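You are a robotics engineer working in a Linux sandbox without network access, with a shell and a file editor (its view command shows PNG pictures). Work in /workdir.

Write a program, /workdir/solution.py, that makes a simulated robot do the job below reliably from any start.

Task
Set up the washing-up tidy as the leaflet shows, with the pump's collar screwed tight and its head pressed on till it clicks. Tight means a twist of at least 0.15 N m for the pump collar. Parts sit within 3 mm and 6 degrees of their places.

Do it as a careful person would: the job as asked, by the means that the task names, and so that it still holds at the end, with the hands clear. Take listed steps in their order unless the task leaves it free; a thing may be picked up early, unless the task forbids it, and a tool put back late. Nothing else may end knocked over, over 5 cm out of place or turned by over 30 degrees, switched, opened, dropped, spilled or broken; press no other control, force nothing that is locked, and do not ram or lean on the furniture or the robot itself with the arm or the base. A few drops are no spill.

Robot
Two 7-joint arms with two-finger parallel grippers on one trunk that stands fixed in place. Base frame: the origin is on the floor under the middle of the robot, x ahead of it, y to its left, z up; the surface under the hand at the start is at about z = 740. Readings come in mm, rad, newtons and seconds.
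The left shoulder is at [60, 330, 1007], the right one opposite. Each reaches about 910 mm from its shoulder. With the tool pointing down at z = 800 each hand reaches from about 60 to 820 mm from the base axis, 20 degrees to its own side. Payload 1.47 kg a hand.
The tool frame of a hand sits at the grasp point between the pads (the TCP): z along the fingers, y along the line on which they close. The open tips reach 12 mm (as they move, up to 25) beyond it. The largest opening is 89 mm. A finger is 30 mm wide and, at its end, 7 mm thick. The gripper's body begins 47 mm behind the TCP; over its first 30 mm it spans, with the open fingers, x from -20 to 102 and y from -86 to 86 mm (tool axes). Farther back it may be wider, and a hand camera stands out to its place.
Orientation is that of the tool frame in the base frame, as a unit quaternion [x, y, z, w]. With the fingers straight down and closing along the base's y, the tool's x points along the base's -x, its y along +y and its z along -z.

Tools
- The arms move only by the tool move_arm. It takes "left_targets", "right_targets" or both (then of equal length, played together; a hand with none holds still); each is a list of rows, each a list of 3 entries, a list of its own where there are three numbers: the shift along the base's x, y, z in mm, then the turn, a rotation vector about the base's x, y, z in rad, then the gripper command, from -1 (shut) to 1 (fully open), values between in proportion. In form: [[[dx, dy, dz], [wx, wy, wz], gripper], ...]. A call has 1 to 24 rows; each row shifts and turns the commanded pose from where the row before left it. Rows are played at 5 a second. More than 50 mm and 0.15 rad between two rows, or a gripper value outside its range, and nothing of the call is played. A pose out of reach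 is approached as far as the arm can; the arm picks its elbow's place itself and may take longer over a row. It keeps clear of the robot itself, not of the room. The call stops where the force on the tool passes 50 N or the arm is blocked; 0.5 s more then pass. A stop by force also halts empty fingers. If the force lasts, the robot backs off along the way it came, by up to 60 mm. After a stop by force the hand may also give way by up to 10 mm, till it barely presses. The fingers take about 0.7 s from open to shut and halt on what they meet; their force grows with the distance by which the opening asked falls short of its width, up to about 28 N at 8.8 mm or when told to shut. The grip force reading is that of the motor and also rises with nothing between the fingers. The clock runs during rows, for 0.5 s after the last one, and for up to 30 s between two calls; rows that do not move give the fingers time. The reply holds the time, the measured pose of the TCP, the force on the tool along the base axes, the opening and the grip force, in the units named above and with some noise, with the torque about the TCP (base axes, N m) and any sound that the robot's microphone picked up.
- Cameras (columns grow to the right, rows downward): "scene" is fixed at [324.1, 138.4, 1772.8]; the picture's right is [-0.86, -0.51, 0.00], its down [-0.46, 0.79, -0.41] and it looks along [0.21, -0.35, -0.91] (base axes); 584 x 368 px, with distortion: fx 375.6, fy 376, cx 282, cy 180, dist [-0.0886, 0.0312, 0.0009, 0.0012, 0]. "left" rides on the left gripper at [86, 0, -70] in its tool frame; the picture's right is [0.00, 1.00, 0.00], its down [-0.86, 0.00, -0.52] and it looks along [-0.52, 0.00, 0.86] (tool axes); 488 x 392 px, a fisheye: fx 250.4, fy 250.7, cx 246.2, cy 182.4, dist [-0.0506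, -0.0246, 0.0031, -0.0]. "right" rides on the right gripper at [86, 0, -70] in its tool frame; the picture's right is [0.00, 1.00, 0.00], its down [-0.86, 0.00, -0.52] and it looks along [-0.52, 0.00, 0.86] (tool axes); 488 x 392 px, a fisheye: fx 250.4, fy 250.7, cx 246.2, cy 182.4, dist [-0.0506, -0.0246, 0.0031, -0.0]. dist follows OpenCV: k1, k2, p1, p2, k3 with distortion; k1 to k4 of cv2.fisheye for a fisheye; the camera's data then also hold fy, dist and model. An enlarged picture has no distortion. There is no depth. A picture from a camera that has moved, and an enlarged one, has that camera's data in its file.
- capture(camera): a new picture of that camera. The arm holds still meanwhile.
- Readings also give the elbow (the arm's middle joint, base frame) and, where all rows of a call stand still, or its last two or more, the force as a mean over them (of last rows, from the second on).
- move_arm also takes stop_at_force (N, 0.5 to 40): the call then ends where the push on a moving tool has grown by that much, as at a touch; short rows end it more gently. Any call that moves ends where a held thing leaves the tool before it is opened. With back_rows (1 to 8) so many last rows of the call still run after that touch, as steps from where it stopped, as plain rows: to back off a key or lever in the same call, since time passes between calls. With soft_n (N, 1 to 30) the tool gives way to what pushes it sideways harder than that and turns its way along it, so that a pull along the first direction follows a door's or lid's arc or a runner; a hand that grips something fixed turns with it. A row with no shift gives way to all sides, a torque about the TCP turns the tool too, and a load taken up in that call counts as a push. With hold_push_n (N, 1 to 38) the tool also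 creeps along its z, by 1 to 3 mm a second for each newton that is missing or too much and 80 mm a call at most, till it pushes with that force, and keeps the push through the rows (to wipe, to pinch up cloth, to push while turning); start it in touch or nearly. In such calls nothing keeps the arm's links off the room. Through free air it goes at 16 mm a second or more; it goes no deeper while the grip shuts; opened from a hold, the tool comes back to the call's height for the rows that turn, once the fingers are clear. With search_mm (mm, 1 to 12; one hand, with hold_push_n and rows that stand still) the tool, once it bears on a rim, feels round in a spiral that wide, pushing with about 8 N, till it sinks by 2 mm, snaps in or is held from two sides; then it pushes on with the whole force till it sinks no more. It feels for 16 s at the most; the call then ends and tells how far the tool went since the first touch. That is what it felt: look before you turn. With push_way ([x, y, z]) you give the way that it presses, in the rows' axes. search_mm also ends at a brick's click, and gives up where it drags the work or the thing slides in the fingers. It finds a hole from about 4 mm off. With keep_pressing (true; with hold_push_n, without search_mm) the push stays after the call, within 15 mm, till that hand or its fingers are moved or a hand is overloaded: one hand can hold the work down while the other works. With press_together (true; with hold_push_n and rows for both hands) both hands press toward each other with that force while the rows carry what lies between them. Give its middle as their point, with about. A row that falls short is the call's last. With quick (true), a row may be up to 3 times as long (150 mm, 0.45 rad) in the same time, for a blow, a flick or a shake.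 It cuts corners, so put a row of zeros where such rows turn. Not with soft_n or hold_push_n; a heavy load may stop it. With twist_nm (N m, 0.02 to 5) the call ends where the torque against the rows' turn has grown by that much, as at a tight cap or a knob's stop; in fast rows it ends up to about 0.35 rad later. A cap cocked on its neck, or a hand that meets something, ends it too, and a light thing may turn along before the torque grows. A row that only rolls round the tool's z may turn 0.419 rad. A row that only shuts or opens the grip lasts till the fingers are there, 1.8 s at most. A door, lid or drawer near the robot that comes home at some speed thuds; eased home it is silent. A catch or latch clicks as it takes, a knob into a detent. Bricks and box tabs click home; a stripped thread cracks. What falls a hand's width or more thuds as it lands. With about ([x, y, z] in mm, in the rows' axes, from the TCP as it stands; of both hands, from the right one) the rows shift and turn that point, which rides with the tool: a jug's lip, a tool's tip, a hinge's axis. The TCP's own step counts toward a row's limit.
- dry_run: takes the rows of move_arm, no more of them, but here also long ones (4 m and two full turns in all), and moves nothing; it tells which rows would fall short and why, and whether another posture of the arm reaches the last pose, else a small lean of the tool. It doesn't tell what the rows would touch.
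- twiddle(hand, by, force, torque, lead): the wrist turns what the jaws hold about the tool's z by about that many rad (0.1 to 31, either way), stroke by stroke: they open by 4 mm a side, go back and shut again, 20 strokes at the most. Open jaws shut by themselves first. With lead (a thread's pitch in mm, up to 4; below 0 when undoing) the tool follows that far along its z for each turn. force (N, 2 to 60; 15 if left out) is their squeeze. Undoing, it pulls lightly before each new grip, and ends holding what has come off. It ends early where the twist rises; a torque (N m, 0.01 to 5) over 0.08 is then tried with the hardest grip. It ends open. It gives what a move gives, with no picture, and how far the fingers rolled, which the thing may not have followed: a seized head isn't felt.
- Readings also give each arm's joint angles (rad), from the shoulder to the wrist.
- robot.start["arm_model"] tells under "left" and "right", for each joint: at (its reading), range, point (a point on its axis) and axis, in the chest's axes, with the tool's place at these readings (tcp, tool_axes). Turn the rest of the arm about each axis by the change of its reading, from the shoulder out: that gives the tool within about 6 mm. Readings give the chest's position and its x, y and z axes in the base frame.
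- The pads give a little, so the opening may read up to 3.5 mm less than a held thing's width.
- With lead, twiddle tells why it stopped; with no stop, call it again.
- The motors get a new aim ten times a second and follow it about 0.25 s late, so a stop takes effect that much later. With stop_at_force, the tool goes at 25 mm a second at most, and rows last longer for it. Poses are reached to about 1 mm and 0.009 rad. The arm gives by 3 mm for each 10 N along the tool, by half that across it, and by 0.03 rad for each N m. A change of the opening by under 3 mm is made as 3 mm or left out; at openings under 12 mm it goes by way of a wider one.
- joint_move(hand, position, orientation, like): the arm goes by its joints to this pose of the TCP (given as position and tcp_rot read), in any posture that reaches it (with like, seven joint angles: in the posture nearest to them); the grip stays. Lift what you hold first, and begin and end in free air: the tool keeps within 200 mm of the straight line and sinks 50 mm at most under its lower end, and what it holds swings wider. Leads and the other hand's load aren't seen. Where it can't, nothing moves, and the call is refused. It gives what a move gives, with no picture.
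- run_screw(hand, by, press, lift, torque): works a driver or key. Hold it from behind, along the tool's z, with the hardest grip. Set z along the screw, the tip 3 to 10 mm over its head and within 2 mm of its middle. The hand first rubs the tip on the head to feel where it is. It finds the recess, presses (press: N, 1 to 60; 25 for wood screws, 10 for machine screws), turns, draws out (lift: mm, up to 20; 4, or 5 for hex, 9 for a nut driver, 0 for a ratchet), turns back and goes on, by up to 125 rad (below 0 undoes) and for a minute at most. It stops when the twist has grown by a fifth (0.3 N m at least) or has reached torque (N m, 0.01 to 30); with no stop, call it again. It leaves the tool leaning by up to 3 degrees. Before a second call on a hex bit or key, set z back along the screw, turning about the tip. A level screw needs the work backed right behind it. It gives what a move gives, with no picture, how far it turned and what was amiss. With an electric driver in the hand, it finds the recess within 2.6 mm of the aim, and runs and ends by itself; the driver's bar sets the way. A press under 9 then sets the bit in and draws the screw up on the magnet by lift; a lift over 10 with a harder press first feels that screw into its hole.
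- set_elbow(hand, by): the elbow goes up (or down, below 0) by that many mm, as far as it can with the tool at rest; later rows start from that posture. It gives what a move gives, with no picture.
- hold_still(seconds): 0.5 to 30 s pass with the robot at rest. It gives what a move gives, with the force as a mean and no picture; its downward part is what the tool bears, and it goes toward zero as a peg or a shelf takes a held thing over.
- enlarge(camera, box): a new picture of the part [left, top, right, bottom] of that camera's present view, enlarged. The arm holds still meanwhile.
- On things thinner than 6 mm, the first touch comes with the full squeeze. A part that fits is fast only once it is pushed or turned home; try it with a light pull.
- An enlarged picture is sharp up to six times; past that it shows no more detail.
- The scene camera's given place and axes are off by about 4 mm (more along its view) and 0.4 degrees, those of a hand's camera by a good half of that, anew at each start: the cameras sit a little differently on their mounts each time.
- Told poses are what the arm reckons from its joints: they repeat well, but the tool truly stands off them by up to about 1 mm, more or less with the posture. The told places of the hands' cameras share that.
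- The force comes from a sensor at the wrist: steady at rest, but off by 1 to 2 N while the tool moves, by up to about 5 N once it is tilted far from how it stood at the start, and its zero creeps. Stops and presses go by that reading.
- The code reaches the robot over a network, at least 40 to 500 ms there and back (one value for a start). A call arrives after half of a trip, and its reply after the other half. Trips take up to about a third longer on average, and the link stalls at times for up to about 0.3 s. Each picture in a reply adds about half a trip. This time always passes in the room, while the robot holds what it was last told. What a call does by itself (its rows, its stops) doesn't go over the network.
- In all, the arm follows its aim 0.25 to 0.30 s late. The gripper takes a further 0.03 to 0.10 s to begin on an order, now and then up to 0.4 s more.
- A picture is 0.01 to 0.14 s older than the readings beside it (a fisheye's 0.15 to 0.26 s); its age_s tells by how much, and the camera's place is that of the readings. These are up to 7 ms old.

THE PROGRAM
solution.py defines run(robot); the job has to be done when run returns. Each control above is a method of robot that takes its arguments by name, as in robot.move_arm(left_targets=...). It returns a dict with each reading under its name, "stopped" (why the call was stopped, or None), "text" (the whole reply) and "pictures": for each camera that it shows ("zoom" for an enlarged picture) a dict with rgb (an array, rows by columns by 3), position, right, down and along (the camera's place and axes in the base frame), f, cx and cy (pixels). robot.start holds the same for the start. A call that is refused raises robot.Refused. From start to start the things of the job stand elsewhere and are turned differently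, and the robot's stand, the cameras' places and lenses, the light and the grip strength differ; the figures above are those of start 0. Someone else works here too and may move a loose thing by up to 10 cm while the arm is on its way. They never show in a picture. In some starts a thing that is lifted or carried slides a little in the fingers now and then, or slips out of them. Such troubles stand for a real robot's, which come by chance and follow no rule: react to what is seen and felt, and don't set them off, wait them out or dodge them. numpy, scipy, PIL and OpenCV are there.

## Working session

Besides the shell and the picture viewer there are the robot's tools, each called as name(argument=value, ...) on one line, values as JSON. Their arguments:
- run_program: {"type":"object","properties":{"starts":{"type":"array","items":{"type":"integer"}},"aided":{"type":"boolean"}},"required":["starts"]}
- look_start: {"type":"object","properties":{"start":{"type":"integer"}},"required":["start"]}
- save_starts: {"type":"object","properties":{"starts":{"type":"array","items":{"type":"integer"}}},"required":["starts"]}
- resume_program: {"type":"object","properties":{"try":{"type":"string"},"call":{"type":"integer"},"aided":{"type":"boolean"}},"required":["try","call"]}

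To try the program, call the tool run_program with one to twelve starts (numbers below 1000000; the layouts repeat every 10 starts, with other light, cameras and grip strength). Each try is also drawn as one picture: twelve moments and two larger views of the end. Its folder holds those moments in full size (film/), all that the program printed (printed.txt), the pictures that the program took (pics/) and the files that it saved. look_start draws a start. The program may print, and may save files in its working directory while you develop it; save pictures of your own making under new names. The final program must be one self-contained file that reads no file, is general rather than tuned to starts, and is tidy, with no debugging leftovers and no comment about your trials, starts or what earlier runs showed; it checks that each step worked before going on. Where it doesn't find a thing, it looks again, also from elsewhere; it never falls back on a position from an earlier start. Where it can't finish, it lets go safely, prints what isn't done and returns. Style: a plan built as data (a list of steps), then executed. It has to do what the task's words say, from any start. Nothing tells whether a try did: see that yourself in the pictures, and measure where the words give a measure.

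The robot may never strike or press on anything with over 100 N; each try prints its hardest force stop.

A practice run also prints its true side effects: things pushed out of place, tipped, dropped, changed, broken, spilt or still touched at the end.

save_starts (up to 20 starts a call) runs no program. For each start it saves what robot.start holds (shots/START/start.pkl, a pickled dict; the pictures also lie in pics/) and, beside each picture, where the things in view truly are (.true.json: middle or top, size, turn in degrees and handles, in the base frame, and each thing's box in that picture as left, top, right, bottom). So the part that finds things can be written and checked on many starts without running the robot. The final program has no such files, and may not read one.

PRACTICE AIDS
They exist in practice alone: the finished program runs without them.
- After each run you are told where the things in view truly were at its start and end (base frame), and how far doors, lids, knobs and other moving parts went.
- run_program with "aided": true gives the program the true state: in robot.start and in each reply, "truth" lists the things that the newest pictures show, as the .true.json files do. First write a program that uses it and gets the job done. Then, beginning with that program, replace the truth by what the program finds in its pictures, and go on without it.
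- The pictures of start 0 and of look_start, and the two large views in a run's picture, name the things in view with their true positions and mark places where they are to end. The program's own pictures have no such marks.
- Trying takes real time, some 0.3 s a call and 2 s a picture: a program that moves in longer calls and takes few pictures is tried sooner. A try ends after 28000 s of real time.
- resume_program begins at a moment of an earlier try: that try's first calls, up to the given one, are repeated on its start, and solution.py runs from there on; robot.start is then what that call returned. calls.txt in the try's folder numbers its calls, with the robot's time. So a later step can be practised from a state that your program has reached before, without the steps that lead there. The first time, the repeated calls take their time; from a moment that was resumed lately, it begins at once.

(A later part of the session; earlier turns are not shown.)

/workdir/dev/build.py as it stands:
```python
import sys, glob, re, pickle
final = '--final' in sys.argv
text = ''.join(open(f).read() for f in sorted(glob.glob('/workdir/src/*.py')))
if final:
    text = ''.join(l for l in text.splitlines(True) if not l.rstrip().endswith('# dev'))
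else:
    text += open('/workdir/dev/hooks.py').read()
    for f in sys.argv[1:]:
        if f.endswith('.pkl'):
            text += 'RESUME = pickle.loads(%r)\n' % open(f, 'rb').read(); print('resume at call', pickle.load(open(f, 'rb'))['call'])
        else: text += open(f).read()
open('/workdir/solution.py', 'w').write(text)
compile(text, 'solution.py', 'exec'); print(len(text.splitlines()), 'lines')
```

View /workdir/runs/035_start43/film.png

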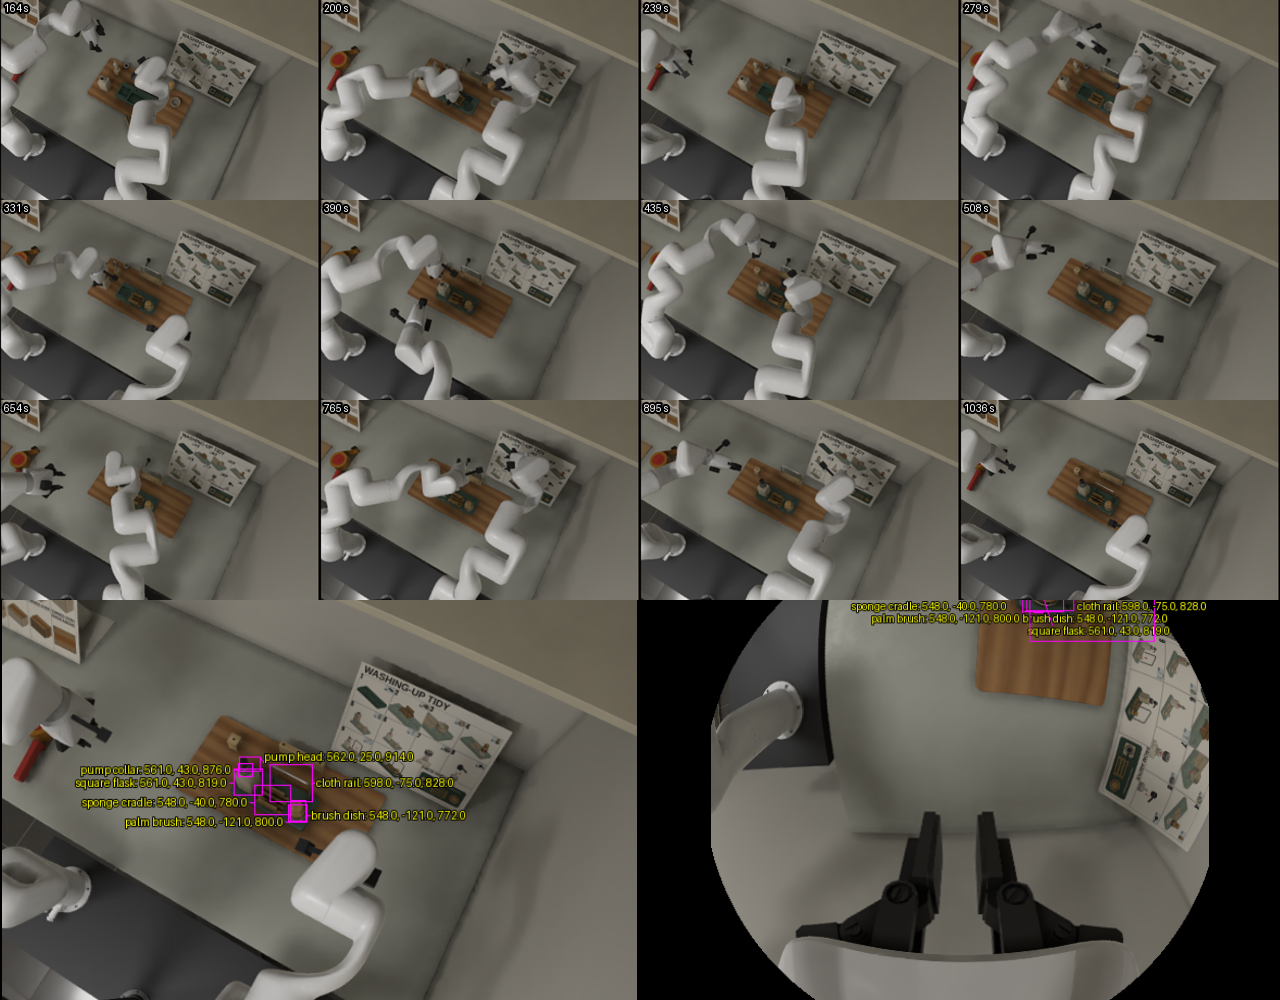

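```bash
cd /workdir; python3 dev/build.py --final; wc solution.py; sed -n 1,420p solution.py
```

```text
  2119  13470 109350 solution.py
"""Sets up the washing-up tidy as its leaflet shows.

The parts are found and measured by fitting their shapes to the pictures of the hand cameras.
Grips and paths are chosen with a model of the arms and of the things on the bench.
Lengths are in mm and angles in rad; a pose is a 4 x 4 matrix.
"""
import itertools
from contextlib import contextmanager, suppress
from dataclasses import dataclass, replace
from functools import cached_property, lru_cache, partial
from operator import attrgetter, itemgetter
from types import SimpleNamespace

import cv2
import numpy as np
from scipy.sparse.csgraph import dijkstra
from scipy.spatial import Delaunay, cKDTree
from scipy.spatial.transform import Rotation

X, Y, Z = np.eye(3)
DEG = np.pi / 180


# ---------------------------------------------------------------- poses

def length(v):
    return np.linalg.norm(v, axis=-1)


def unit(v):
    return np.asarray(v, float) / np.maximum(length(v), 1e-9)[..., None]


def rot(rotvec):
    return Rotation.from_rotvec(rotvec).as_matrix()


def rotvec_of(matrix):
    return Rotation.from_matrix(matrix).as_rotvec()


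def pose_of(position=(0, 0, 0), axes=np.eye(3)):
    """A pose, or a stack of poses from stacks of positions or axes."""
    pose = np.zeros(np.broadcast_shapes(np.shape(position)[:-1], np.shape(axes)[:-2]) + (4, 4))
    pose[..., :3, :3], pose[..., :3, 3], pose[..., 3, 3] = axes, position, 1
    return pose


def turned(rotvec):
    return pose_of(axes=rot(rotvec))


def inv(pose):
    return np.linalg.inv(pose)


def carry(pose, points):
    """Points given in the frame `pose`, in its parent frame; for a stack of poses, a stack of them."""
    origin = pose[:3, 3] if pose.ndim == 2 else pose[..., None, :3, 3]
    return np.asarray(points) @ pose[..., :3, :3].swapaxes(-1, -2) + origin


def shifted(pose, shift):
    return pose_of(shift) @ pose


def backed(tool, by):
    """The tool's pose drawn back along its fingers."""
    return tool @ pose_of(np.multiply.outer(by, -Z))


def spins(count):
    """Turns about z, evenly spread round the circle."""
    return turned(np.outer(np.arange(count) * 2 * np.pi / count, Z))


def twisted(pose, twist, pivot):
    """The pose turned by twist[3:] about `pivot` and shifted by twist[:3]."""
    return pose_of(pivot + twist[:3]) @ turned(twist[3:]) @ pose_of(-pivot) @ pose


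def twist_between(before, after, point):
    """The shift of a point of a body, and the body's turn, from one pose to another."""
    return np.hstack([carry(after, point) - carry(before, point), rotvec_of(after[:3, :3] @ before[:3, :3].T)])


def angle_between(a, b):
    return np.arccos(np.clip((unit(a) * unit(b)).sum(axis=-1), -1, 1))


def turn_onto(a, b):
    """The shortest rotation vector that turns direction a into direction b."""
    return unit(np.cross(a, b)) * angle_between(a, b)


def levelled(pose, pivot):
    """The pose stood upright about a point of its own."""
    return pose_of(carry(pose, pivot), rot(heading(pose[:3, 0]) * Z)) @ pose_of(-pivot)


def spread_ways(count):
    """Directions spread evenly over all sides."""
    heights, turns = np.linspace(-1, 1, 2 * count + 1)[1::2], 2.4 * np.arange(count)
    return np.column_stack([np.sqrt(1 - heights ** 2)[:, None] * np.column_stack([np.cos(turns), np.sin(turns)]), heights])


def heading(direction):
    return np.arctan2(direction[..., 1], direction[..., 0])


def wrapped(angle, period=2 * np.pi):
    return (angle + period / 2) % period - period / 2


# ---------------------------------------------------------------- meshes

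class Mesh:
    """Triangles, with the edges that can show in a picture."""

    def __init__(self, *pieces):
        starts = np.cumsum([0] + [len(points) for points, _ in pieces])
        self.points = np.vstack([points for points, _ in pieces])
        faces = np.vstack([faces + start for (_, faces), start in zip(pieces, starts)])
        _, first, same = np.unique(np.round(self.points, 3) + 0.0, axis=0, return_index=True, return_inverse=True)
        faces = first[same.ravel()][faces]
        corners = self.points[faces]
        normals = np.cross(corners[:, 1] - corners[:, 0], corners[:, 2] - corners[:, 0])
        areas = np.linalg.norm(normals, axis=1) / 2
        self.faces, self.normals, self.areas = faces[areas > 1e-6], unit(normals[areas > 1e-6]), areas[areas > 1e-6]
        sides = np.sort(self.faces[:, [0, 1, 1, 2, 2, 0]].reshape(-1, 2), axis=1)
        order = np.lexsort(sides.T)
        pairs = np.flatnonzero((sides[order[:-1]] == sides[order[1:]]).all(axis=1))
        self.edges = sides[order[pairs]]
        self.beside = np.stack([order[pairs], order[pairs + 1]], axis=1) // 3
        self.creased = (self.normals[self.beside[:, 0]] * self.normals[self.beside[:, 1]]).sum(axis=1) < np.cos(52 * DEG)
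        self.middle = (self.points.min(axis=0) + self.points.max(axis=0)) / 2
        self.radius = np.linalg.norm(self.points - self.middle, axis=1).max()

    def scatter(self, count):
        """Points spread evenly over the surface, and the normals there."""
        chance = np.random.default_rng(0)
        which = np.searchsorted(np.cumsum(self.areas) / self.areas.sum(), (np.arange(count) + 0.5) / count)
        shares = chance.dirichlet(np.ones(3), count)
        return np.einsum('nk,nkj->nj', shares, self.points[self.faces[which]]), self.normals[which]


def loft(rings, capped=(True, True)):
    """A skin over closed rings of equally many points, which run anticlockwise about the way it grows."""
    rings = np.array(rings, float)
    if capped[0]:
        rings = np.concatenate([np.broadcast_to(rings[0].mean(axis=0), rings[:1].shape), rings])
    if capped[1]:
        rings = np.concatenate([rings, np.broadcast_to(rings[-1].mean(axis=0), rings[:1].shape)])
    index = np.arange(rings.shape[0] * rings.shape[1]).reshape(rings.shape[:2])
    beside = np.roll(index, -1, axis=1)
    faces = np.stack([index[:-1], beside[:-1], beside[1:], index[:-1], beside[1:], index[1:]], axis=-1)
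    return rings.reshape(-1, 3), faces.reshape(-1, 3)


def ring(half_x, half_y, corner, z, at=(0, 0), steps=4):
    """A rectangle with round corners; a circle where all three sizes agree."""
    angles = (np.arange(4)[:, None] + np.linspace(0, 1, steps + 1)) * np.pi / 2
    signs = np.array([[1, 1], [-1, 1], [-1, -1], [1, -1]])[:, None]
    flat = signs * [half_x - corner, half_y - corner] + corner * np.stack([np.cos(angles), np.sin(angles)], axis=-1)
    return np.column_stack([flat.reshape(-1, 2) + at, np.full(4 * (steps + 1), z)])


def lathe(profile, steps=10):
    """A round body from (radius, height) pairs, listed from the bottom outward and up."""
    return loft([ring(r, r, r, z, steps=steps) for r, z in profile])


def block(low, high):
    (x, y, _), (half_x, half_y, _) = np.add(low, high) / 2, np.subtract(high, low) / 2
    return loft([ring(half_x, half_y, 0, z, (x, y), 1) for z in (low[2], high[2])])


def tube(path, radius):
    """A round bar along (x, z) points."""
    path = np.array([(x, 0, z) for x, z in path], float)
    legs = unit(np.diff(path, axis=0))
    ways = unit(np.vstack([legs[:1], legs[:-1] + legs[1:], legs[-1:]]))
    circle = ring(radius, radius, radius, 0)
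    return loft([point + circle[:, :1] * np.cross(Y, way) + circle[:, 1:2] * Y for point, way in zip(path, ways)])


def plate(outline, holes):
    """A level face inside one ring, with holes."""
    def dense(loop):
        ends = np.roll(loop, -1, axis=0)
        return np.vstack([np.linspace(a, b, int(np.linalg.norm(b - a) // 12) + 1, endpoint=False) for a, b in zip(loop, ends)])
    loops = [dense(loop) for loop in [outline] + holes]
    points = np.vstack(loops)
    owner = np.repeat(np.arange(len(loops)), [len(loop) for loop in loops])
    faces = Delaunay(points[:, :2]).simplices
    return points, faces[(owner[faces] != owner[faces[:, :1]]).any(axis=1) | (owner[faces[:, 0]] == 0)]


# ---------------------------------------------------------------- the robot's body

TABLE = 740.0
WIDE_OPEN = 88.8
CAMERA = pose_of((85.8, 0, -70.3), np.column_stack([Y, unit((-0.8559, 0, -0.5172)), unit((-0.5172, 0, 0.8559))]))
PARKED = np.array([0.0, -0.55, 0.0, 2.15, 0.0, 1.45, -2.5])
LOWEST = np.array([-1.7, -1.3, -0.9, 0.58, -2.2, -1.4, -2.88])     # joint ranges, with room to spare
HIGHEST = np.array([1.7, 1.7, 0.9, 2.8, 2.2, 2.4, 2.88])


def tip_length(opening):
    """How far the finger tips reach beyond the TCP."""
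    return np.sqrt(55 ** 2 - (opening / 2 - 8.9) ** 2) - 30


def gap_for(width):
    """The opening with which the fingers go over a thing."""
    return min(round(width + 11), 88)


def withdrawn(tool, by):
    """The tool's pose drawn back from a grip: upward where the fingers point about down, else along them."""
    closing, fingers = tool[..., :3, 1], tool[..., :3, 2]
    way = np.where(fingers[..., 2:] < -np.cos(35 * DEG), unit(Z - closing * closing[..., 2:]), -fingers)
    return shifted(tool, way * np.asarray(by)[..., None])


def ball_block(low, high, radius):
    """Balls (x, y, z, radius) that fill a box."""
    spans = [np.linspace(a + radius, b - radius, int(np.ceil((b - a) / (1.4 * radius) - 0.42))) if b - a > 2 * radius
             else [(a + b) / 2] for a, b in zip(low, high)]
    return np.array([(*centre, radius) for centre in itertools.product(*spans)])


def ball_row(start, end, radius):
    count = int(np.ceil(length(np.subtract(end, start)) / (0.8 * radius))) + 1
    return np.column_stack([np.linspace(start, end, count), np.full(count, radius)])


@lru_cache(None)
def hand_balls(opening):
    """Balls that cover a gripper with its camera, in the tool's frame."""
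    pad, tip = opening / 2, tip_length(opening)
    knuckle = (0, np.interp(opening, (0, 44, 89), (38, 58, 73)), np.interp(opening, (0, 44, 89), (-39, -52, -68)))
    finger = np.vstack([ball_block((-16, pad, tip - 44), (16, pad + 6.5, tip), 3.25),
                        ball_block((-9, pad, tip - 52), (9, pad + 14, tip - 7), 7),
                        ball_row((0, pad + 14, tip - 56), knuckle, 16)])
    return np.vstack([finger, finger * [1, -1, 1, 1],
                      ball_block((-24, -56, -90), (24, 56, -45), 20), ball_block((-42, -56, -155), (42, 56, -70), 28),
                      ball_block((68, -16, -101), (112, 16, -54), 16), ball_row((80, 0, -92), (37, 0, -120), 16),
                      ball_block((-61, -30, -128), (-29, 30, -72), 16), ball_row((0, 0, -150), (0, 0, -250), 50)])


class Arm:
    """One arm: its kinematics, its last readings and what it holds."""

    def __init__(self, hand, start):
        model = start['arm_model'][hand]
        chest = pose_of(start['chest position'], np.transpose(start['chest axes']))
        self.hand, self.lens = hand, start['pictures'][hand]
        self.zero = np.array(model['at'])
        self.pivots, self.axes = carry(chest, model['point']), unit(model['axis']) @ chest[:3, :3].T
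        self.zero_tool = chest @ pose_of(model['tcp'], rot(rotvec_of(np.transpose(model['tool_axes']))))
        shoulder, _, upper, elbow, wrist = self.pivots[:5]
        forearm = self.axes[4] * (self.axes[4] @ (elbow - wrist))
        outward = self.axes * np.sign(shoulder[1])
        bulge = wrist + 80 * outward[5]
        self.limbs = {1: ball_row(shoulder - 60 * outward[1], upper, 75),
                      3: np.vstack([ball_row(elbow - 40 * outward[3], elbow + 60 * outward[3], 65),
                                    ball_row(wrist + forearm, wrist + 0.6 * forearm, 60)]),
                      4: np.vstack([ball_row(wrist + 0.55 * forearm, bulge + 0.25 * forearm, 52),
                                    ball_row(bulge + 0.25 * forearm, bulge, 48)]),
                      5: np.vstack([ball_row(bulge, wrist - 25 * outward[5], 50), ball_row(wrist, backed(self.zero_tool, 250)[:3, 3], 52)])}
        self.mount = np.eye(4)      # where the camera truly sits, in the frame of its told pose
        self.white = None           # the bench's colour to this camera
        self.order = 1.0            # the gripper's standing command
        self.held = None            # the thing in the fingers
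        self.hold = None            # its pose in the tool's frame
        self.grip = None            # the grip with which it was taken
        self.source = None          # the tool's pose when it was taken
        self.read(start)

    def read(self, reply):
        self.tool = pose_of(reply[f'{self.hand}_position'], Rotation.from_quat(reply[f'{self.hand}_tcp_rot']).as_matrix())
        self.joints = np.array(reply[f'{self.hand}_joint angles'])
        self.opening = reply[f'{self.hand}_opening']
        self.force = np.array(reply[f'{self.hand}_wrist_force'])
        if self.held:
            self.held.pose = self.tool @ self.hold

    def links(self, joints):
        """For each row of joint angles, how each link has moved from the model's posture."""
        turns = rot(((joints - self.zero)[..., None] * self.axes).reshape(-1, 3)).reshape(-1, 7, 3, 3)
        links = pose_of(self.pivots - (turns @ self.pivots[..., None])[..., 0], turns)
        for i in range(1, 7):
            links[:, i] = links[:, i - 1] @ links[:, i]
        return links

    def tools(self, joints):
        return self.links(joints)[:, 6] @ self.zero_tool

    def solve(self, targets, seeds=None):
        """Joint angles with the elbow up for a stack of tool poses, and which of them are in reach."""
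        joints = np.array(np.broadcast_to(PARKED if seeds is None else seeds, (len(targets), 7)))
        if seeds is None:
            joints[:, 0] = self.axes[0, 2] * heading(backed(targets, 250)[:, :3, 3] - self.pivots[0])
        for damping in np.geomspace(60, 3, 18 if seeds is None else 10):
            links = self.links(joints)
            tools = links[:, 6] @ self.zero_tool
            axes = (links[:, :6, :3, :3] @ self.axes[:6, :, None])[..., 0]
            pivots = (links[:, :6, :3, :3] @ self.pivots[:6, :, None])[..., 0] + links[:, :6, :3, 3]
            effects = np.concatenate([np.cross(axes, tools[:, None, :3, 3] - pivots),
                                      200 * np.cross(axes, tools[:, None, :3, 2])], axis=2)
            misses = np.hstack([(targets - tools)[:, :3, 3], 200 * (targets - tools)[:, :3, 2]])
            pull = (damping * np.array([0, 0, 0.9, 0, 0.25, 0])) ** 2
            steps = np.linalg.solve(effects @ effects.swapaxes(1, 2) + np.diag(pull + damping ** 2),
                                    effects @ misses[..., None] - (pull * joints[:, :6])[..., None])[..., 0]
            steps /= np.maximum(np.abs(steps).max(axis=1, keepdims=True) / 0.5, 1)
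            joints[:, :6] = np.clip(joints[:, :6] + steps, LOWEST[:6], HIGHEST[:6])
        left = inv(self.tools(joints)) @ targets
        joints[:, 6] += heading(left[:, :3, 0]) * np.sign(self.axes[6] @ self.zero_tool[:3, 2])
        if seeds is None:
            joints[:, 6] = wrapped(joints[:, 6])
        return joints, (length(left[:, :3, 3]) < 1.5) & (length(left[:, :2, 2]) < 0.01) & (np.abs(joints[:, 6]) < HIGHEST[6])

    def limb_balls(self, joints):
        links = self.links(joints)
        return np.concatenate([moved_balls(links[:, link], balls) for link, balls in self.limbs.items()], axis=1)

    def balls(self, joints, loaded=True):
        """Balls that cover the arm, its hand and its load in each of these postures."""
        balls = hand_balls(round(self.opening))
        if self.held and loaded:
            balls = np.vstack([balls, moved_balls(self.hold, self.held.balls)])
        return np.concatenate([self.limb_balls(joints), moved_balls(self.tools(joints), balls)], axis=1)


def moved_balls(poses, balls):
    centres = carry(poses, balls[:, :3])
    return np.concatenate([centres, np.broadcast_to(balls[:, 3:], centres.shape[:-1] + (1,))], axis=-1)


def strain(joints):
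    """How awkward postures are: a swung elbow, a stretched or folded arm, a wrist bent back, a joint near its end."""
    _, _, swing, elbow, twist, wrist, roll = np.where(np.arange(7) == 5, joints, np.abs(joints)).T
    excesses = [swing / 0.45, twist / 1.6, (1.0 - elbow) / 0.4, (elbow - 2.45) / 0.25,
                (0.45 - wrist) / 0.4, (wrist - 2.0) / 0.3, (roll - 2.55) / 0.35]
    return sum(np.maximum(excess, 0) ** 2 for excess in excesses)


# ---------------------------------------------------------------- the things

ROUND = 24          # a round thing counts as having this many equal sides
UPRIGHT, UPSIDE_DOWN = np.eye(3), rot(np.pi * X)
ON_SIDE, ON_END = rot(90 * DEG * X), rot(90 * DEG * Y)
GRIP = np.dtype([('tool', float, (4, 4)), ('width', float), ('flaw', float), ('stand_off', float)])


@dataclass
class Pinch:
    """A place where the pads may close on a thing, from any side."""
    centre: tuple
    axes: list          # the lines on which they may close
    width: float
    depth: float        # how far the tips reach past the centre
    flaw: float = 0.0   # how much worse it holds than the best pinch
    aside: float = 0.0  # how far off the pads' middle the centre lies, either way


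def fan(axis, about, count=ROUND):
    """Directions all round `about`, beginning with `axis`."""
    return list(rot(np.outer(np.arange(count) * 2 * np.pi / count, about)) @ axis)


class Thing:
    """A shape with its colour, its ways of resting and of being held, and its pose once that is known.

    The colour is given relative to the bench's.
    """

    def __init__(self, name, pieces, colour, sides=1, rests=(UPRIGHT,), pinches=(), bears=True, wiry=False, headings=(-np.pi, np.pi)):
        self.name, self.mesh, self.colour = name, Mesh(*pieces), np.array(colour, float)
        self.sides, self.pinches = sides, pinches
        self.bears = bears          # whether other things can lie on it
        self.wiry = wiry            # whether any straight edge may pass for it in a single picture
        self.headings = headings    # between which it may be turned
        self.rests = [self.resting(axes) for axes in rests]
        self.skin = self.mesh.scatter(int(self.mesh.areas.sum() / (4 if pinches else 9)))[0]
        self.tree = cKDTree(self.skin)
        self.balls = np.column_stack([self.mesh.scatter(120)[0], np.full(120, 3.0)])
        outermost = np.unique((self.mesh.points @ spread_ways(60).T).argmax(axis=0))
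        self.feet = np.vstack([self.mesh.points[outermost], self.balls[::5, :3]])
        self.pose = None
        self.last = None        # where it was when it was lost from sight
        self.riders = set()     # the things that are seated on it
        self.stopovers = 0      # how often it has been set down on its way
        self.misses = []        # the grips with which the fingers have missed it

    @property
    def middle(self):
        return carry(self.pose, self.mesh.middle)

    @property
    def stack(self):
        """Itself and all that rides on it."""
        return [self] + [thing for rider in self.riders for thing in rider.stack]

    def lose(self):
        if self.pose is not None:
            self.last, self.pose = self.pose, None

    def move_to(self, pose):
        """Takes a newly measured pose; its riders go along."""
        before = self.last if self.pose is None else self.pose
        self.pose = pose if before is None else self.turned_like(pose, before)
        for rider in self.stack[1:]:
            if rider.pose is not None:
                rider.pose = self.pose @ inv(before) @ rider.pose

    def turned_like(self, pose, model):
        """Of the poses in which it looks the same as in `pose`, the one nearest to `model`."""
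        (xx, xy), (yx, yy) = (inv(pose) @ model)[:2, :2]Traceback (most recent call last):
  File "/workdir/dev/build.py", line 13, in <module>
    compile(text, 'solution.py', 'exec'); print(len(text.splitlines()), 'lines')
    ~~~~~~~^^^^^^^^^^^^^^^^^^^^^^^^^^^^^
  File "solution.py", line 2044
    for seat in seats:
    ^^^
IndentationError: expected an indented block after 'for' statement on line 2043
```

```bash
cd /workdir && cat dev/build.py; grep -n "# dev" src/*.py; sed -n 420,830p solution.py
```

```text
import sys, glob, re, pickle
final = '--final' in sys.argv
text = ''.join(open(f).read() for f in sorted(glob.glob('/workdir/src/*.py')))
if final:
    text = ''.join(l for l in text.splitlines(True) if not l.rstrip().endswith('# dev'))
else:
    text += open('/workdir/dev/hooks.py').read()
    for f in sys.argv[1:]:
        if f.endswith('.pkl'):
            text += 'RESUME = pickle.loads(%r)\n' % open(f, 'rb').read(); print('resume at call', pickle.load(open(f, 'rb'))['call'])
        else: text += open(f).read()
open('/workdir/solution.py', 'w').write(text)
compile(text, 'solution.py', 'exec'); print(len(text.splitlines()), 'lines')
src/e_search.py:200:                MERITS[id(pose)] = merit  # dev
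src/e_search.py:227:        for guess in guesses: note(self, guess)  # dev
src/e_search.py:230:        if guesses: show(best or guesses[0], self.views, self.bodies, best is None)  # dev
src/g_rig.py:69:            log('   refused', control, refusal)  # dev
src/g_rig.py:71:        watch_reply(self, control, arguments, reply)  # dev
src/g_rig.py:112:        if np.abs(arm.joints - joints).max() > 0.25: log('   posture', np.round(joints, 2), 'got', arm.joints)  # dev
src/h_sight.py:103:                log('  seek', thing.name, [(carry(p, thing.mesh.middle).round().tolist(), round(float(MERITS[id(p)]), 2)) for p in poses[:3]])  # dev
src/h_sight.py:161:    show(guess, views, [])  # dev
src/h_sight.py:162:    for arm in rig.arms: log('   mount', np.round(twist_between(np.eye(4), arm.mount, np.zeros(3)) * [1, 1, 1, 57.3, 57.3, 57.3], 2))  # dev
src/h_sight.py:184:    for guess in guesses: show(guess, views, others + [g.body for g in guesses if g is not guess], guess.score < KEPT)  # dev
src/h_sight.py:226:    log('   seated miss', np.round(seat.miss * [1, 1, 1, 57.3, 57.3, 57.3], 1), seat.holds)  # dev
src/j_job.py:31:    log('   gripped', arm.opening, 'of', grip['width'], 'off', np.round(twist_between(at, arm.tool, np.zeros(3))[:3], 1), 'force', arm.force)  # dev
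src/j_job.py:51:        log('   changed', np.round(change, 2))  # dev
src/j_job.py:71:    log('   bears at', np.round(twist_between(at, arm.tool, np.zeros(3)) * [1, 1, 1, 57.3, 57.3, 57.3], 1), 'force', arm.force)  # dev
src/j_job.py:97:        log('   miss', np.round(miss * [1, 1, 1, 57.3, 57.3, 57.3], 1))  # dev
src/j_job.py:112:        log('   push', np.round((arm.tool - touch)[:3, 3], 1), arm.force - unloaded, rig.clicks)  # dev
src/j_job.py:116:            log('   ease', np.round((arm.tool - touch)[:3, 3], 1), arm.force - unloaded)  # dev
src/j_job.py:144:        at = meddle(at, seat, len(asides))  # dev
src/j_job.py:173:    log('  move', part.name, describe(move))  # dev
src/j_job.py:275:        log('   final', seat.part.name, np.round(seat.miss * [1, 1, 1, 57.3, 57.3, 57.3], 1), seat.holds, seat.part in unseen)  # dev
src/j_job.py:345:    robot = Counted(robot)  # dev
src/j_job.py:347:    rig = maybe_resumed(rig)  # dev
src/j_job.py:350:        if skip_step(rig, done, step): continue  # dev
src/j_job.py:353:            verdict(rig)  # dev
src/j_job.py:356:    verdict(rig)  # dev
        (xx, xy), (yx, yy) = (inv(pose) @ model)[:2, :2]
        off = np.arctan2(yx - xy, xx + yy)
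        return pose @ turned((off if self.sides == ROUND else off - wrapped(off, 2 * np.pi / self.sides)) * Z)

    def apart(self, one, other):
        """How far its surface in one pose lies, on average, from its surface in the other."""
        return self.tree.query(carry(inv(other) @ one, self.balls[:, :3]))[0].mean()

    def resting(self, axes):
        """The pose, turned like this, in which it touches z = 0 with its middle over the origin."""
        x, y, _ = axes @ self.mesh.middle
        return pose_of((-x, -y, -(self.mesh.points @ axes[2]).min()), axes)

    def grip(self, tool, width, flaw=0.0):
        stand_off = tip_length(width) - carry(inv(tool), self.mesh.points)[:, 2].min() + 20
        return np.array([(tool, width, flaw, stand_off)], GRIP)

    def doubt(self, grips):
        """An extra cost for those grips that are like one that has missed."""
        return sum((3 * (np.abs(grips['tool'] - miss['tool'])[:, :3, :3].max(axis=(1, 2)) < 0.3) for miss in self.misses), np.zeros(len(grips)))

    def gap_to(self, tool, opening):
        """The narrowest gap between it and a hand with this pose in its own frame."""
        balls = moved_balls(tool, hand_balls(opening))
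        return (self.tree.query(balls[:, :3], distance_upper_bound=30)[0] - balls[:, 3]).min()

    @cached_property
    def grips(self):
        """All tool poses, in its own frame, at which the open fingers clear it and nothing but the shut pads touches it."""
        grips = []
        for pinch in self.pinches:
            for closing, aside in itertools.product(pinch.axes, {pinch.aside, -pinch.aside}):
                for way in fan(unit(np.cross(closing, Y if abs(closing[1]) < 0.5 else X)), closing, 48):
                    tool = pose_of(pinch.centre, np.column_stack([np.cross(closing, way), closing, way]))
                    tool = tool @ pose_of((aside, 0, pinch.depth - tip_length(pinch.width)))
                    if self.gap_to(tool, round(pinch.width)) > -0.9 and self.gap_to(tool, gap_for(pinch.width)) > 1.8:
                        grips.append(self.grip(tool, pinch.width, pinch.flaw))
        return np.concatenate(grips)


def tray_shape():
    outer = [ring(120 - i, 52 - i, 10 - i, z) for i, z in ((0, 0), (0, 22.5), (0.45, 23.55), (1.5, 24))]
    pockets = [[ring(half_x + i, half_y + i, corner + i, z, at, steps) for i, z in ((0.8, 24), (0, 20), (0, 9))]
               for at, half_x, half_y, corner, steps in (((-82, 0), 27.3, 27.3, 2.8, 2), ((0, -13), 42.1, 28.3, 2.8, 2),
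                                                         ((82, -13), 28.1, 28.1, 28.1, 10))]
    holes = [[ring(r, r, r, z, (x, 37)) for r, z in ((4.7, 24), (3.65, 20), (3.65, 9))] for x in (-25, 95)]
    return ([loft(outer, (True, False)), plate(outer[-1], [hollow[0] for hollow in pockets + holes])]
            + [loft(hollow, (False, True)) for hollow in pockets + holes])


def board_shape():
    return [loft([ring(280, 135, 15, z) for z in (0, 10)]),
            block((-200, 50, 10), (-170, 80, 54)), block((-62, 108, 10), (82, 128, 54))]


def leaflet_shape():
    """The leaning sheet and, as thin panels, the frames of its pictures."""
    panels = [(a, b, low, high) for low, high in ((98, 185), (185, 270)) for a, b in ((-199, -100), (-100, 0), (0, 99), (99, 199))]
    panels += [(-199, -100, 9, 98), (-100, 49, 9, 98), (55, 192, 17, 78)]
    pieces = [block((-210, 0, 0), (210, 3, 297))]
    pieces += [block((a + 0.1, -0.3, low + 0.1), (b - 0.1, 0.1, high - 0.1)) for a, b, low, high in panels]
    return [(points @ rot(28.5 * DEG * X), faces) for points, faces in pieces]


def cradle_shape():
    return ([block((x - 5, -27, 0), (x + 5, 27, 8)) for x in (-36, 36)]
            + [block((-40.99, y - 4, 8), (40.99, y + 4, 15.5)) for y in (-23, -7.67, 7.67, 23)]
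            + [block((-30, y - 2.9, 15.5), (30, y + 2.9, 41.4)) for y in (-23, 23)])


def flask_shape():
    body = [ring(26 - i, 26 - i, 7 - i, z) for i, z in ((2.6, 0), (0.8, 0.8), (0, 2.6), (0, 88.4), (0.8, 90.2), (2.6, 91))]
    neck = [(21.7, 90.5), (19.1, 96.2), (12.1, 100.8), (13.4, 105), (13.4, 118.8), (12.4, 119.9), (10.7, 119.9), (10.7, 91.5)]
    return [loft(body), lathe(neck)]


def collar_shape():
    profile = [(15, 0), (17.6, 0), (17.6, 16.5), (15.7, 18), (8.6, 18), (8.6, 15.2), (15, 15.2), (15, 0)]
    return [loft([ring(r, r, r, z, steps=10) for r, z in profile], (False, False))]


def rail_shape():
    bend = [(46 + 14 * np.cos(a), 121.5 + 14 * np.sin(a)) for a in np.linspace(0, np.pi / 2, 6)]
    half = [(60, 0), (60, 119.5)] + bend + [(44, 135.5)]
    return [tube(half + [(-x, z) for x, z in half[::-1]], 3)]


def make_things():
    brush = [(20.1, 0), (19.6, 26.5), (20.7, 26.5), (21.1, 30), (20.8, 35), (17.3, 39.7), (11, 41.7), (10.6, 49),
             (15.3, 56), (17, 62), (16.2, 67), (12.3, 70.4), (6, 71.7)]
    barrel = [(2.9, 0), (2.9, 65.5), (8.4, 73.6), (8.4, 105), (13, 105), (13, 107.5), (7.45, 107.5), (7.45, 120.6),
              (4, 123), (4, 137.9), (2.9, 139)]
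    dish = [(26, 0), (27, 1), (27, 25), (26, 26), (24.7, 26), (23.7, 25), (23.7, 5)]
    head = [lathe([(4, 12), (4, 0), (10.8, 0), (12, 19.4), (10, 22)]), tube([(9, 16), (37.8, 15.5), (45.1, 11)], 3.3)]
    spout_down = rot(12.5 * DEG * Y)
    return SimpleNamespace(
        tray=Thing('tray', tray_shape(), (0.42, 0.53, 0.49)),
        board=Thing('board', board_shape(), (0.83, 0.63, 0.45)),
        leaflet=Thing('leaflet', leaflet_shape(), (1.24, 1.24, 1.26), bears=False, headings=(-135 * DEG, -45 * DEG)),
        cradle=Thing('sponge cradle', cradle_shape(), (0.75, 0.59, 0.4), 2, (UPRIGHT, ON_SIDE, ON_END, UPSIDE_DOWN),
                     [Pinch((0, 0, 32), [Y], 52, 11), Pinch((0, 0, 35), [Y], 52, 6, 0.5),
                      Pinch((0, 0, 14), [Y], 54, 8, 1), Pinch((0, 20, 25), [Z, -Z], 34, 8, 2)]),
        dish=Thing('brush dish', [lathe(dish, 12)], (0.8, 0.75, 0.68), ROUND, (UPRIGHT, ON_END, UPSIDE_DOWN),
                   [Pinch((0, 0, 22), [Y], 54, 3.5, 0.5), Pinch((0, 0, 13), [Y], 54, 7), Pinch((0, 19, 13), [Z, -Z], 26, 10, 2),
                    Pinch((0, 22.7, 22), [Y, -Y], 8.7, 3.5, 1.5)]),
        brush=Thing('palm brush', [lathe(brush)], (0.94, 0.79, 0.56), ROUND, (UPRIGHT, ON_END),
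                    [Pinch((0, 0, 32), [Y], 42, 7), Pinch((0, 0, 62), [Y], 34, 10, 1)]),
        flask=Thing('flask', flask_shape(), (1.12, 1.07, 1.0), 4, (UPRIGHT, ON_END),
                    [Pinch((0, 0, 80), [Y], 52, 12), Pinch((0, 0, 65), [Y], 52, 12)]),
        barrel=Thing('pump barrel', [lathe(barrel, 8)], (0.92, 0.89, 0.87), ROUND, (rot(84.5 * DEG * Y),),
                     [Pinch((0, 0, 115), [Y], 15, 5), Pinch((0, 0, 125), [Y], 15, 10, 1), Pinch((0, 0, 87), [Y], 17, 6, 2)]),
        collar=Thing('pump collar', collar_shape(), (0.64, 0.64, 0.62), ROUND, (UPRIGHT, ON_END, UPSIDE_DOWN),
                     [Pinch((0, 0, 10), [Y], 35.5, 6), Pinch((0, 0, 14), [Y], 35.5, 4, 0.7), Pinch((0, 0, 4), [Y], 35.5, 4, 0.7),
                      Pinch((0, 12, 9), [Z, -Z], 18, 8, 2)]),
        head=Thing('pump head', head, (0.29, 0.28, 0.27), 1, (UPRIGHT, spout_down @ ON_SIDE, spout_down @ ON_SIDE.T, ON_END.T, UPSIDE_DOWN),
                   [Pinch((0, 0, 13), fan(Y, Z), 23.5, 8), Pinch((0, 0, 17), fan(Y, Z), 23.5, 5, 0.7),
                    Pinch((0, 0, 5.5), fan(Y, Z), 22, 6, 2, 12), Pinch((0, 0, 7), [Y, -Y], 22.5, 4, 2),
                    Pinch((0, 0, 11), [Z, -Z], 22, 6, 2.5), Pinch((17.5, 0, 13), [X, -X], 59, 7, 4),
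                    *(Pinch((29, 0, 15.7), fan(Y, X), 6.6, depth, flaw) for depth, flaw in ((10, 5), (7, 6), (4, 8)))]),
        rail=Thing('cloth rail', rail_shape(), (0.75, 0.7, 0.65), 2, (ON_SIDE,),
                   [Pinch((0, 0, 135.5), fan(Y, X), 6, 9), Pinch((0, 0, 135.5), [Z, -Z], 6, 1.5, 3),
                    Pinch((60, 0, 95), fan(Y, Z), 6, 6, 3), Pinch((60, 0, 95), [X, -X], 6, 1.5, 4),
                    Pinch((60, 0, 55), fan(Y, Z, 8), 6, 6, 4), Pinch((60, 0, 20), fan(Y, Z, 8), 6, 6, 5)], wiry=True))


@dataclass
class Seat:
    """Where a part belongs: at a point of another thing, upright and in line with a frame."""
    part: Thing
    base: Thing
    at: tuple
    frame: Thing
    depth: float                # how far the part sinks in
    entered: float = 5.0        # how far short of its place it is safely in
    leeway: float = 5.0         # how far aside it may seem to sit; more than its place allows where that guides it
    loose: float = 0.0          # how much higher it sits before it is screwed or pressed home
    push: float = 0.0           # with how many newtons the hand that brings it may press it on
    from_above: float = 0.0     # how much it matters that this hand comes from above
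    slack: tuple = np.inf       # by how many degrees it may stay turned about x, y and z, where its place lets it turn

    @property
    def pose(self):
        return pose_of(carry(self.base.pose, self.at), rot(heading(self.frame.pose[:3, 0]) * Z))

    @property
    def nearest(self):
        """The seated pose that asks the least turn of the part."""
        return self.part.turned_like(self.pose, self.part.pose)

    @property
    def miss(self):
        """The shift and turn that would seat the part."""
        return twist_between(self.part.pose, self.nearest, np.zeros(3))

    @property
    def holds(self):
        """Whether the part sits here; one that is fastened later may still be loose."""
        miss = twist_between(self.part.pose, self.nearest, self.part.mesh.middle)
        return (length(miss[:2]) < self.leeway and -self.loose - 4.5 < miss[2] < 4.5
                and length(miss[3:5]) < (12 if self.loose else 5.5) * DEG)

    @property
    def askew(self):
        """The turn that sets the seated part straight; none where it is straight enough."""
        return np.hstack([np.zeros(3), np.where(np.abs(self.miss[3:]) > np.multiply(self.slack, DEG), self.miss[3:], 0)])

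    @property
    def likely_poses(self):
        """Poses in which the part may have come to rest here."""
        heights = np.outer(np.arange(0, self.loose + 1, 2.5), Z)
        return (shifted(self.pose, heights)[:, None] @ spins(ROUND)[:ROUND // self.part.sides]).reshape(-1, 4, 4)


def make_seats(things):
    """The parts' places in the tidy, as the leaflet shows them, and the holders in which two of them come."""
    tray, board = things.tray, things.board
    return SimpleNamespace(
        cradle=Seat(things.cradle, tray, (0, -13, 9), tray, depth=15),
        dish=Seat(things.dish, tray, (82, -13, 9), tray, depth=15),
        brush=Seat(things.brush, things.dish, (0, 0, 5), tray, depth=21, leeway=2.4),
        flask=Seat(things.flask, tray, (-82, 0, 9), tray, depth=15),
        barrel=Seat(things.barrel, things.flask, (0, 0, 15), tray, depth=105),
        collar=Seat(things.collar, things.barrel, (0, 0, 93), tray, depth=46, entered=11, leeway=4, loose=8, from_above=2),
        head=Seat(things.head, things.barrel, (0, 0, 129), tray, depth=10, entered=6.5, leeway=4, loose=8, push=22, from_above=4,
                  slack=(np.inf, np.inf, 3.5)),
        rail=Seat(things.rail, tray, (35, 37, 9), tray, depth=15, leeway=8, from_above=4, slack=(1.3, 1.3, np.inf)),
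        barrel_holder=Seat(things.barrel, board, (-185, 65, 14), board, depth=40),
        rail_holder=Seat(things.rail, board, (10, 118, 14), board, depth=40))


# ---------------------------------------------------------------- fitting shapes to pictures

class Pinhole:
    """A camera without distortion."""

    def __init__(self, pose, f, centre):
        self.pose, self.f, self.centre = pose, f, np.array(centre)

    @property
    def eye(self):
        return self.pose[:3, 3]

    def project(self, points):
        local = carry(inv(self.pose), points)
        depth = np.maximum(local[..., 2], 1.0)
        return local[..., :2] / depth[..., None] * self.f + self.centre, depth

    def scale(self, point):
        """Pixels to a mm at that point."""
        return self.f / float(self.project(point)[1])

    def hidden(self, points, things, slack=1.2):
        """Which points lie behind one of the (mesh, pose) pairs."""
        spots, depths = self.project(points)
        spots = spots.astype(np.float32)
        covered = np.zeros(len(points), bool)
        for mesh, pose in things if len(points) else ():
            eye = carry(inv(pose), self.eye)
            faces = mesh.faces[((eye - mesh.points[mesh.faces[:, 0]]) * mesh.normals).sum(axis=1) > 0]
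            pixels, depth = self.project(carry(pose, mesh.points))
            corners, depth = pixels[faces].astype(np.float32), depth[faces]
            low, high = corners.min(axis=1), corners.max(axis=1)
            near = ((high >= spots.min(axis=0)) & (low <= spots.max(axis=0))).all(axis=1) & (depth.min(axis=1) > 1)
            corners, depth, low, high = corners[near], depth[near], low[near], high[near]
            point, face = np.nonzero((spots[:, :1] >= low[:, 0]) & (spots[:, :1] <= high[:, 0])
                                     & (spots[:, 1:] >= low[:, 1]) & (spots[:, 1:] <= high[:, 1]))
            a = corners[face] - spots[point, None]
            b, c = np.roll(a, -1, axis=1), np.roll(a, -2, axis=1)
            shares = c[..., 0] * b[..., 1] - c[..., 1] * b[..., 0]
            within = (shares >= 0).all(axis=1) & (shares.sum(axis=1) > 1e-3)
            shares, point, face = shares[within], point[within], face[within]
            covered[point[shares.sum(axis=1) / (shares / depth[face]).sum(axis=1) < depths[point] - slack]] = True
        return covered

    def edge_points(self, mesh, pose, count):
        """Points on the edges that a mesh shows, in the mesh's frame, the edges' directions and the points' spacing."""
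        eye = carry(inv(pose), self.eye)
        facing = (unit(eye - mesh.points[mesh.faces[:, 0]]) * mesh.normals).sum(axis=1)[mesh.beside]
        rim = facing[:, 0] * facing[:, 1] < 0
        ends = mesh.points[mesh.edges[rim | (mesh.creased & (facing.min(axis=1) > 0))]]
        ways = ends[:, 1] - ends[:, 0]
        lengths = length(np.cross(ways, unit(ends[:, 0] - eye)))
        run = np.cumsum(lengths)
        along = (np.arange(count) + 0.5) / count * run[-1]
        edge = np.searchsorted(run, along)
        points = ends[edge, 1] - ways[edge] * ((run[edge] - along) / lengths[edge])[:, None]
        keep = ~self.hidden(carry(pose, points), [(mesh, pose)])
        return points[keep], unit(ways[edge])[keep], run[-1] / count

    def across(self, points, ways):
        """The pixels of edge points and the directions across the edges there."""
        pixels = self.project(points)[0]
        along = unit(self.project(points + 0.1 * ways)[0] - pixels)
        return pixels, np.stack([-along[:, 1], along[:, 0]], axis=1)


class View(Pinhole):
    """An enlarged picture, its camera and the edges in it."""

    def __init__(self, picture, arm, robot_balls):
        self.arm, self.told = arm, camera_pose(picture)
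        super().__init__(self.told @ arm.mount, picture['f'], (picture['cx'], picture['cy']))
        local = carry(inv(self.pose), robot_balls[:, :3])
        self.balls = robot_balls[(local[:, 2] > 0) & (length(local) > robot_balls[:, 3] + 12)]
        self.rgb = cv2.GaussianBlur(picture['rgb'].astype(np.float32), (0, 0), 1.1)
        self.size = np.array(self.rgb.shape[1::-1])
        slopes = [cv2.Scharr(self.rgb, cv2.CV_32F, dx, 1 - dx) / 32 for dx in (1, 0)]
        grey = [slope.mean(axis=2, keepdims=True) for slope in slopes]
        self.slopes = [mean + 1.6 * (slope - mean) for slope, mean in zip(slopes, grey)]
        self.grain = max(0.25, float(np.quantile(length(self.slopes[0][::3, ::3]), 0.4)))

    def inside(self, pixels, margin=3):
        return ((pixels >= margin) & (pixels < self.size - margin)).all(axis=-1)

    def outline(self, mesh, pose, count, others=()):
        """The edge points of a mesh that nothing covers, their directions, their share of all and the length they span."""
        points, ways, spacing = self.edge_points(mesh, pose, count)
        placed = carry(pose, points)
        keep = self.inside(self.project(placed)[0])
        keep[keep] = ~screened(self.eye, placed[keep], self.balls)
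        keep[keep] = ~self.hidden(placed[keep], others)
        return points[keep], ways[keep], keep.sum() / max(len(keep), 1), keep.sum() * spacing

    @cached_property
    def edge_map(self):
        """Which pixels lie on an edge, and the direction across the edge there."""
        sx, sy = self.slopes
        xx, xy, yy = (sx * sx).sum(axis=2), (sx * sy).sum(axis=2), (sy * sy).sum(axis=2)
        soft = np.hypot(*(length(cv2.GaussianBlur(slope, (0, 0), 2.5)) for slope in self.slopes))
        across, rise = np.arctan2(2 * xy, xx - yy) / 2, 20 * np.maximum(np.sqrt(xx + yy) - soft, 0) / self.grain
        return cv2.Canny(*(np.int16(rise * wave(across)) for wave in (np.cos, np.sin)), 40, 70, L2gradient=True) > 0, across

    def edges_near(self, pixels, normals, reach, most=4):
        """The clearest edges within `reach` pixels along each normal: their offsets and how clear they are (0 to 1)."""
        step = max(0.7, reach / 30)
        offsets = np.arange(-np.ceil(reach / step) - 1, np.ceil(reach / step) + 2) * step
        tangents = np.stack([normals[:, 1], -normals[:, 0]], axis=1)
        line = pixels[:, None] + offsets[:, None] * normals[:, None]
        sx, sy = (sum(cv2.remap(slope, (line + side * tangents[:, None]).astype(np.float32), None, cv2.INTER_LINEAR)
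                      for side in (-2, 0, 2)) / 3 for slope in self.slopes)
        nx, ny = normals[:, 0, None, None], normals[:, 1, None, None]
        rise, skew = ((sx * nx + sy * ny) ** 2).sum(axis=2), ((sy * nx - sx * ny) ** 2).sum(axis=2)
        rise, clean = np.sqrt(rise), np.maximum(rise - 4 * skew, 0)
        before, here, after = rise[:, :-2], rise[:, 1:-1], rise[:, 2:]
        power = np.where((here > before) & (here >= after), clean[:, 1:-1], 0)
        found = offsets[1:-1] + step * np.clip(0.5 * (before - after) / np.minimum(before - 2 * here + after, -1e-6), -1, 1)
        best = np.argsort(-power, axis=1)[:, :most]
        power = np.take_along_axis(power, best, axis=1)
        return np.take_along_axis(found, best, axis=1), power / (power + (2.5 * self.grain) ** 2)


def screened(eye, points, balls):
    """Which points have one of the balls between themselves and the eye."""
    centres = balls[:, :3] - eye
    along = unit(points - eye) @ centres.T
    return ((length(centres) ** 2 - along ** 2 < (balls[:, 3] + 1.5) ** 2)
            & (along > 0) & (along < length(points - eye)[:, None] + 2)).any(axis=1)


def camera_pose(picture):
    axes = np.column_stack([picture['right'], picture['down'], picture['along']])
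    return pose_of(picture['position'], Rotation.from_matrix(axes).as_matrix())


class Match:
    """The edge points of one thing in one view, each with the picture's edges that it may belong to."""

    def __init__(self, view, mesh, pose, reach, others, count):
        self.view = view
        self.points, ways, self.share, self.span = view.outline(mesh, pose, count, others)
        self.scale = view.scale(carry(pose, mesh.middle))
        if len(self.points):
            self.pixels, self.normals = view.across(carry(pose, self.points), ways @ pose[:3, :3].T)
            self.offsets, self.clearness = view.edges_near(self.pixels, self.normals, max(reach * self.scale, 4))

    def misses(self, pose, blur):
        """For each point: how far it lies from its likely edge (mm), its weight, and the pull of that edge in space."""
        placed = carry(pose, self.points)
        pixels, depth = self.view.project(placed)
        gaps = (self.offsets - ((pixels - self.pixels) * self.normals).sum(axis=1)[:, None]) / self.scale
        likely = self.clearness * np.exp(-0.5 * (gaps / max(blur, 0.8 / self.scale)) ** 2)
        total = (likely ** 2).sum(axis=1) + 1e-12
        slant = ((pixels - self.view.centre) * self.normals).sum(axis=1) / self.view.f
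        pull = np.column_stack([self.normals, -slant]) * (self.view.f / depth / self.scale)[:, None]
        return (likely ** 2 * gaps).sum(axis=1) / total, likely.max(axis=1), pull @ self.view.pose[:3, :3].T, placed


@dataclass
class Guess:
    """A thing's pose and how far it may be off: along x, y, z and about them."""
    thing: Thing
    pose: np.ndarray
    slack: np.ndarray
    rivals: list = ()           # other poses from which it may be found
    ground: callable = None     # gives the height under which none of its points can be
    scores: np.ndarray = None   # for each view, the share of its visible edges that the picture bears out
    shares: np.ndarray = None   # for each view, the share of its edges that should be visible
    spans: np.ndarray = None    # for each view, the length of those edges

    @property
    def body(self):
        return self.thing.mesh, self.pose

    @property
    def middle(self):
        return carry(self.pose, self.thing.mesh.middle)

    @property
    def score(self):
        return float(self.scores @ self.shares / (self.shares.sum() + 0.03))

    @property
    def gain(self):
        """The length of edge that it explains beyond chance."""
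        return float((self.scores - 0.22) @ self.spans)

    def sunken(self):
        """For its points that are under the ground: how a shift and turn would raise them, and how deep they are."""
        points = carry(self.pose, self.thing.feet)
        depths = self.ground(points) - points[:, 2] - 0.5
        arms = points[depths > 0] - self.middle
        return np.hstack([np.broadcast_to(Z, arms.shape), np.cross(arms, Z)]), depths[depths > 0]


LOOSE = np.array([6, 6, 6, 0.15, 0.15, 0.15])
LEVEL = np.array([6, 6, 3, 0.003, 0.003, 0.1])
GROUNDED = np.array([6, 6, 0.4, 0.003, 0.003, 0.1])
CAMERA_SLACK = np.full(3, 0.6)
MOUNT_SLACK = np.array([3, 3, 3, 0.006, 0.006, 0.006])
WIDE, FINE = (5, 3.5, 2.4), (1.6, 1.0, 0.6, 0.4)
KEPT, SURE = 0.33, 0.42     # the scores from which a thing counts as still in its place, and as found anew
PLAIN, CLEAR = 0.58, 0.8    # those from which no other place is tried for it, and no other fit


def fit(guesses, views, others, blurs, calibrate=False, count=260):
    """Moves the guesses till their edges lie on those of the pictures, and scores them.

    Each camera may be a little off as well; `calibrate` also finds how the cameras sit on their mounts.
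    """
    arms = list(dict.fromkeys(view.arm for view in views)) if calibrate else []
    starts, offsets = [guess.pose for guess in guesses], np.zeros((len(views), 3))
    slack = np.hstack([guess.slack for guess in guesses] + [CAMERA_SLACK] * len(views) + [MOUNT_SLACK] * len(arms))
    first_view, first_mount = 6 * len(guesses), 6 * len(guesses) + 3 * len(views)
    for view in views:
        view.pose = view.told @ view.arm.mount
    for blur in blurs:
        matches = [[Match(view, *guess.body, 3 * blur, others + [g.body for g in guesses if g is not guess], count)
                    for view in views] for guess in guesses]
        for _ in range(3):
            gone = np.hstack([twist_between(start, guess.pose, guess.thing.mesh.middle) for start, guess in zip(starts, guesses)]
                             + [offsets.ravel()] + [twist_between(np.eye(4), arm.mount, np.zeros(3)) for arm in arms])
```

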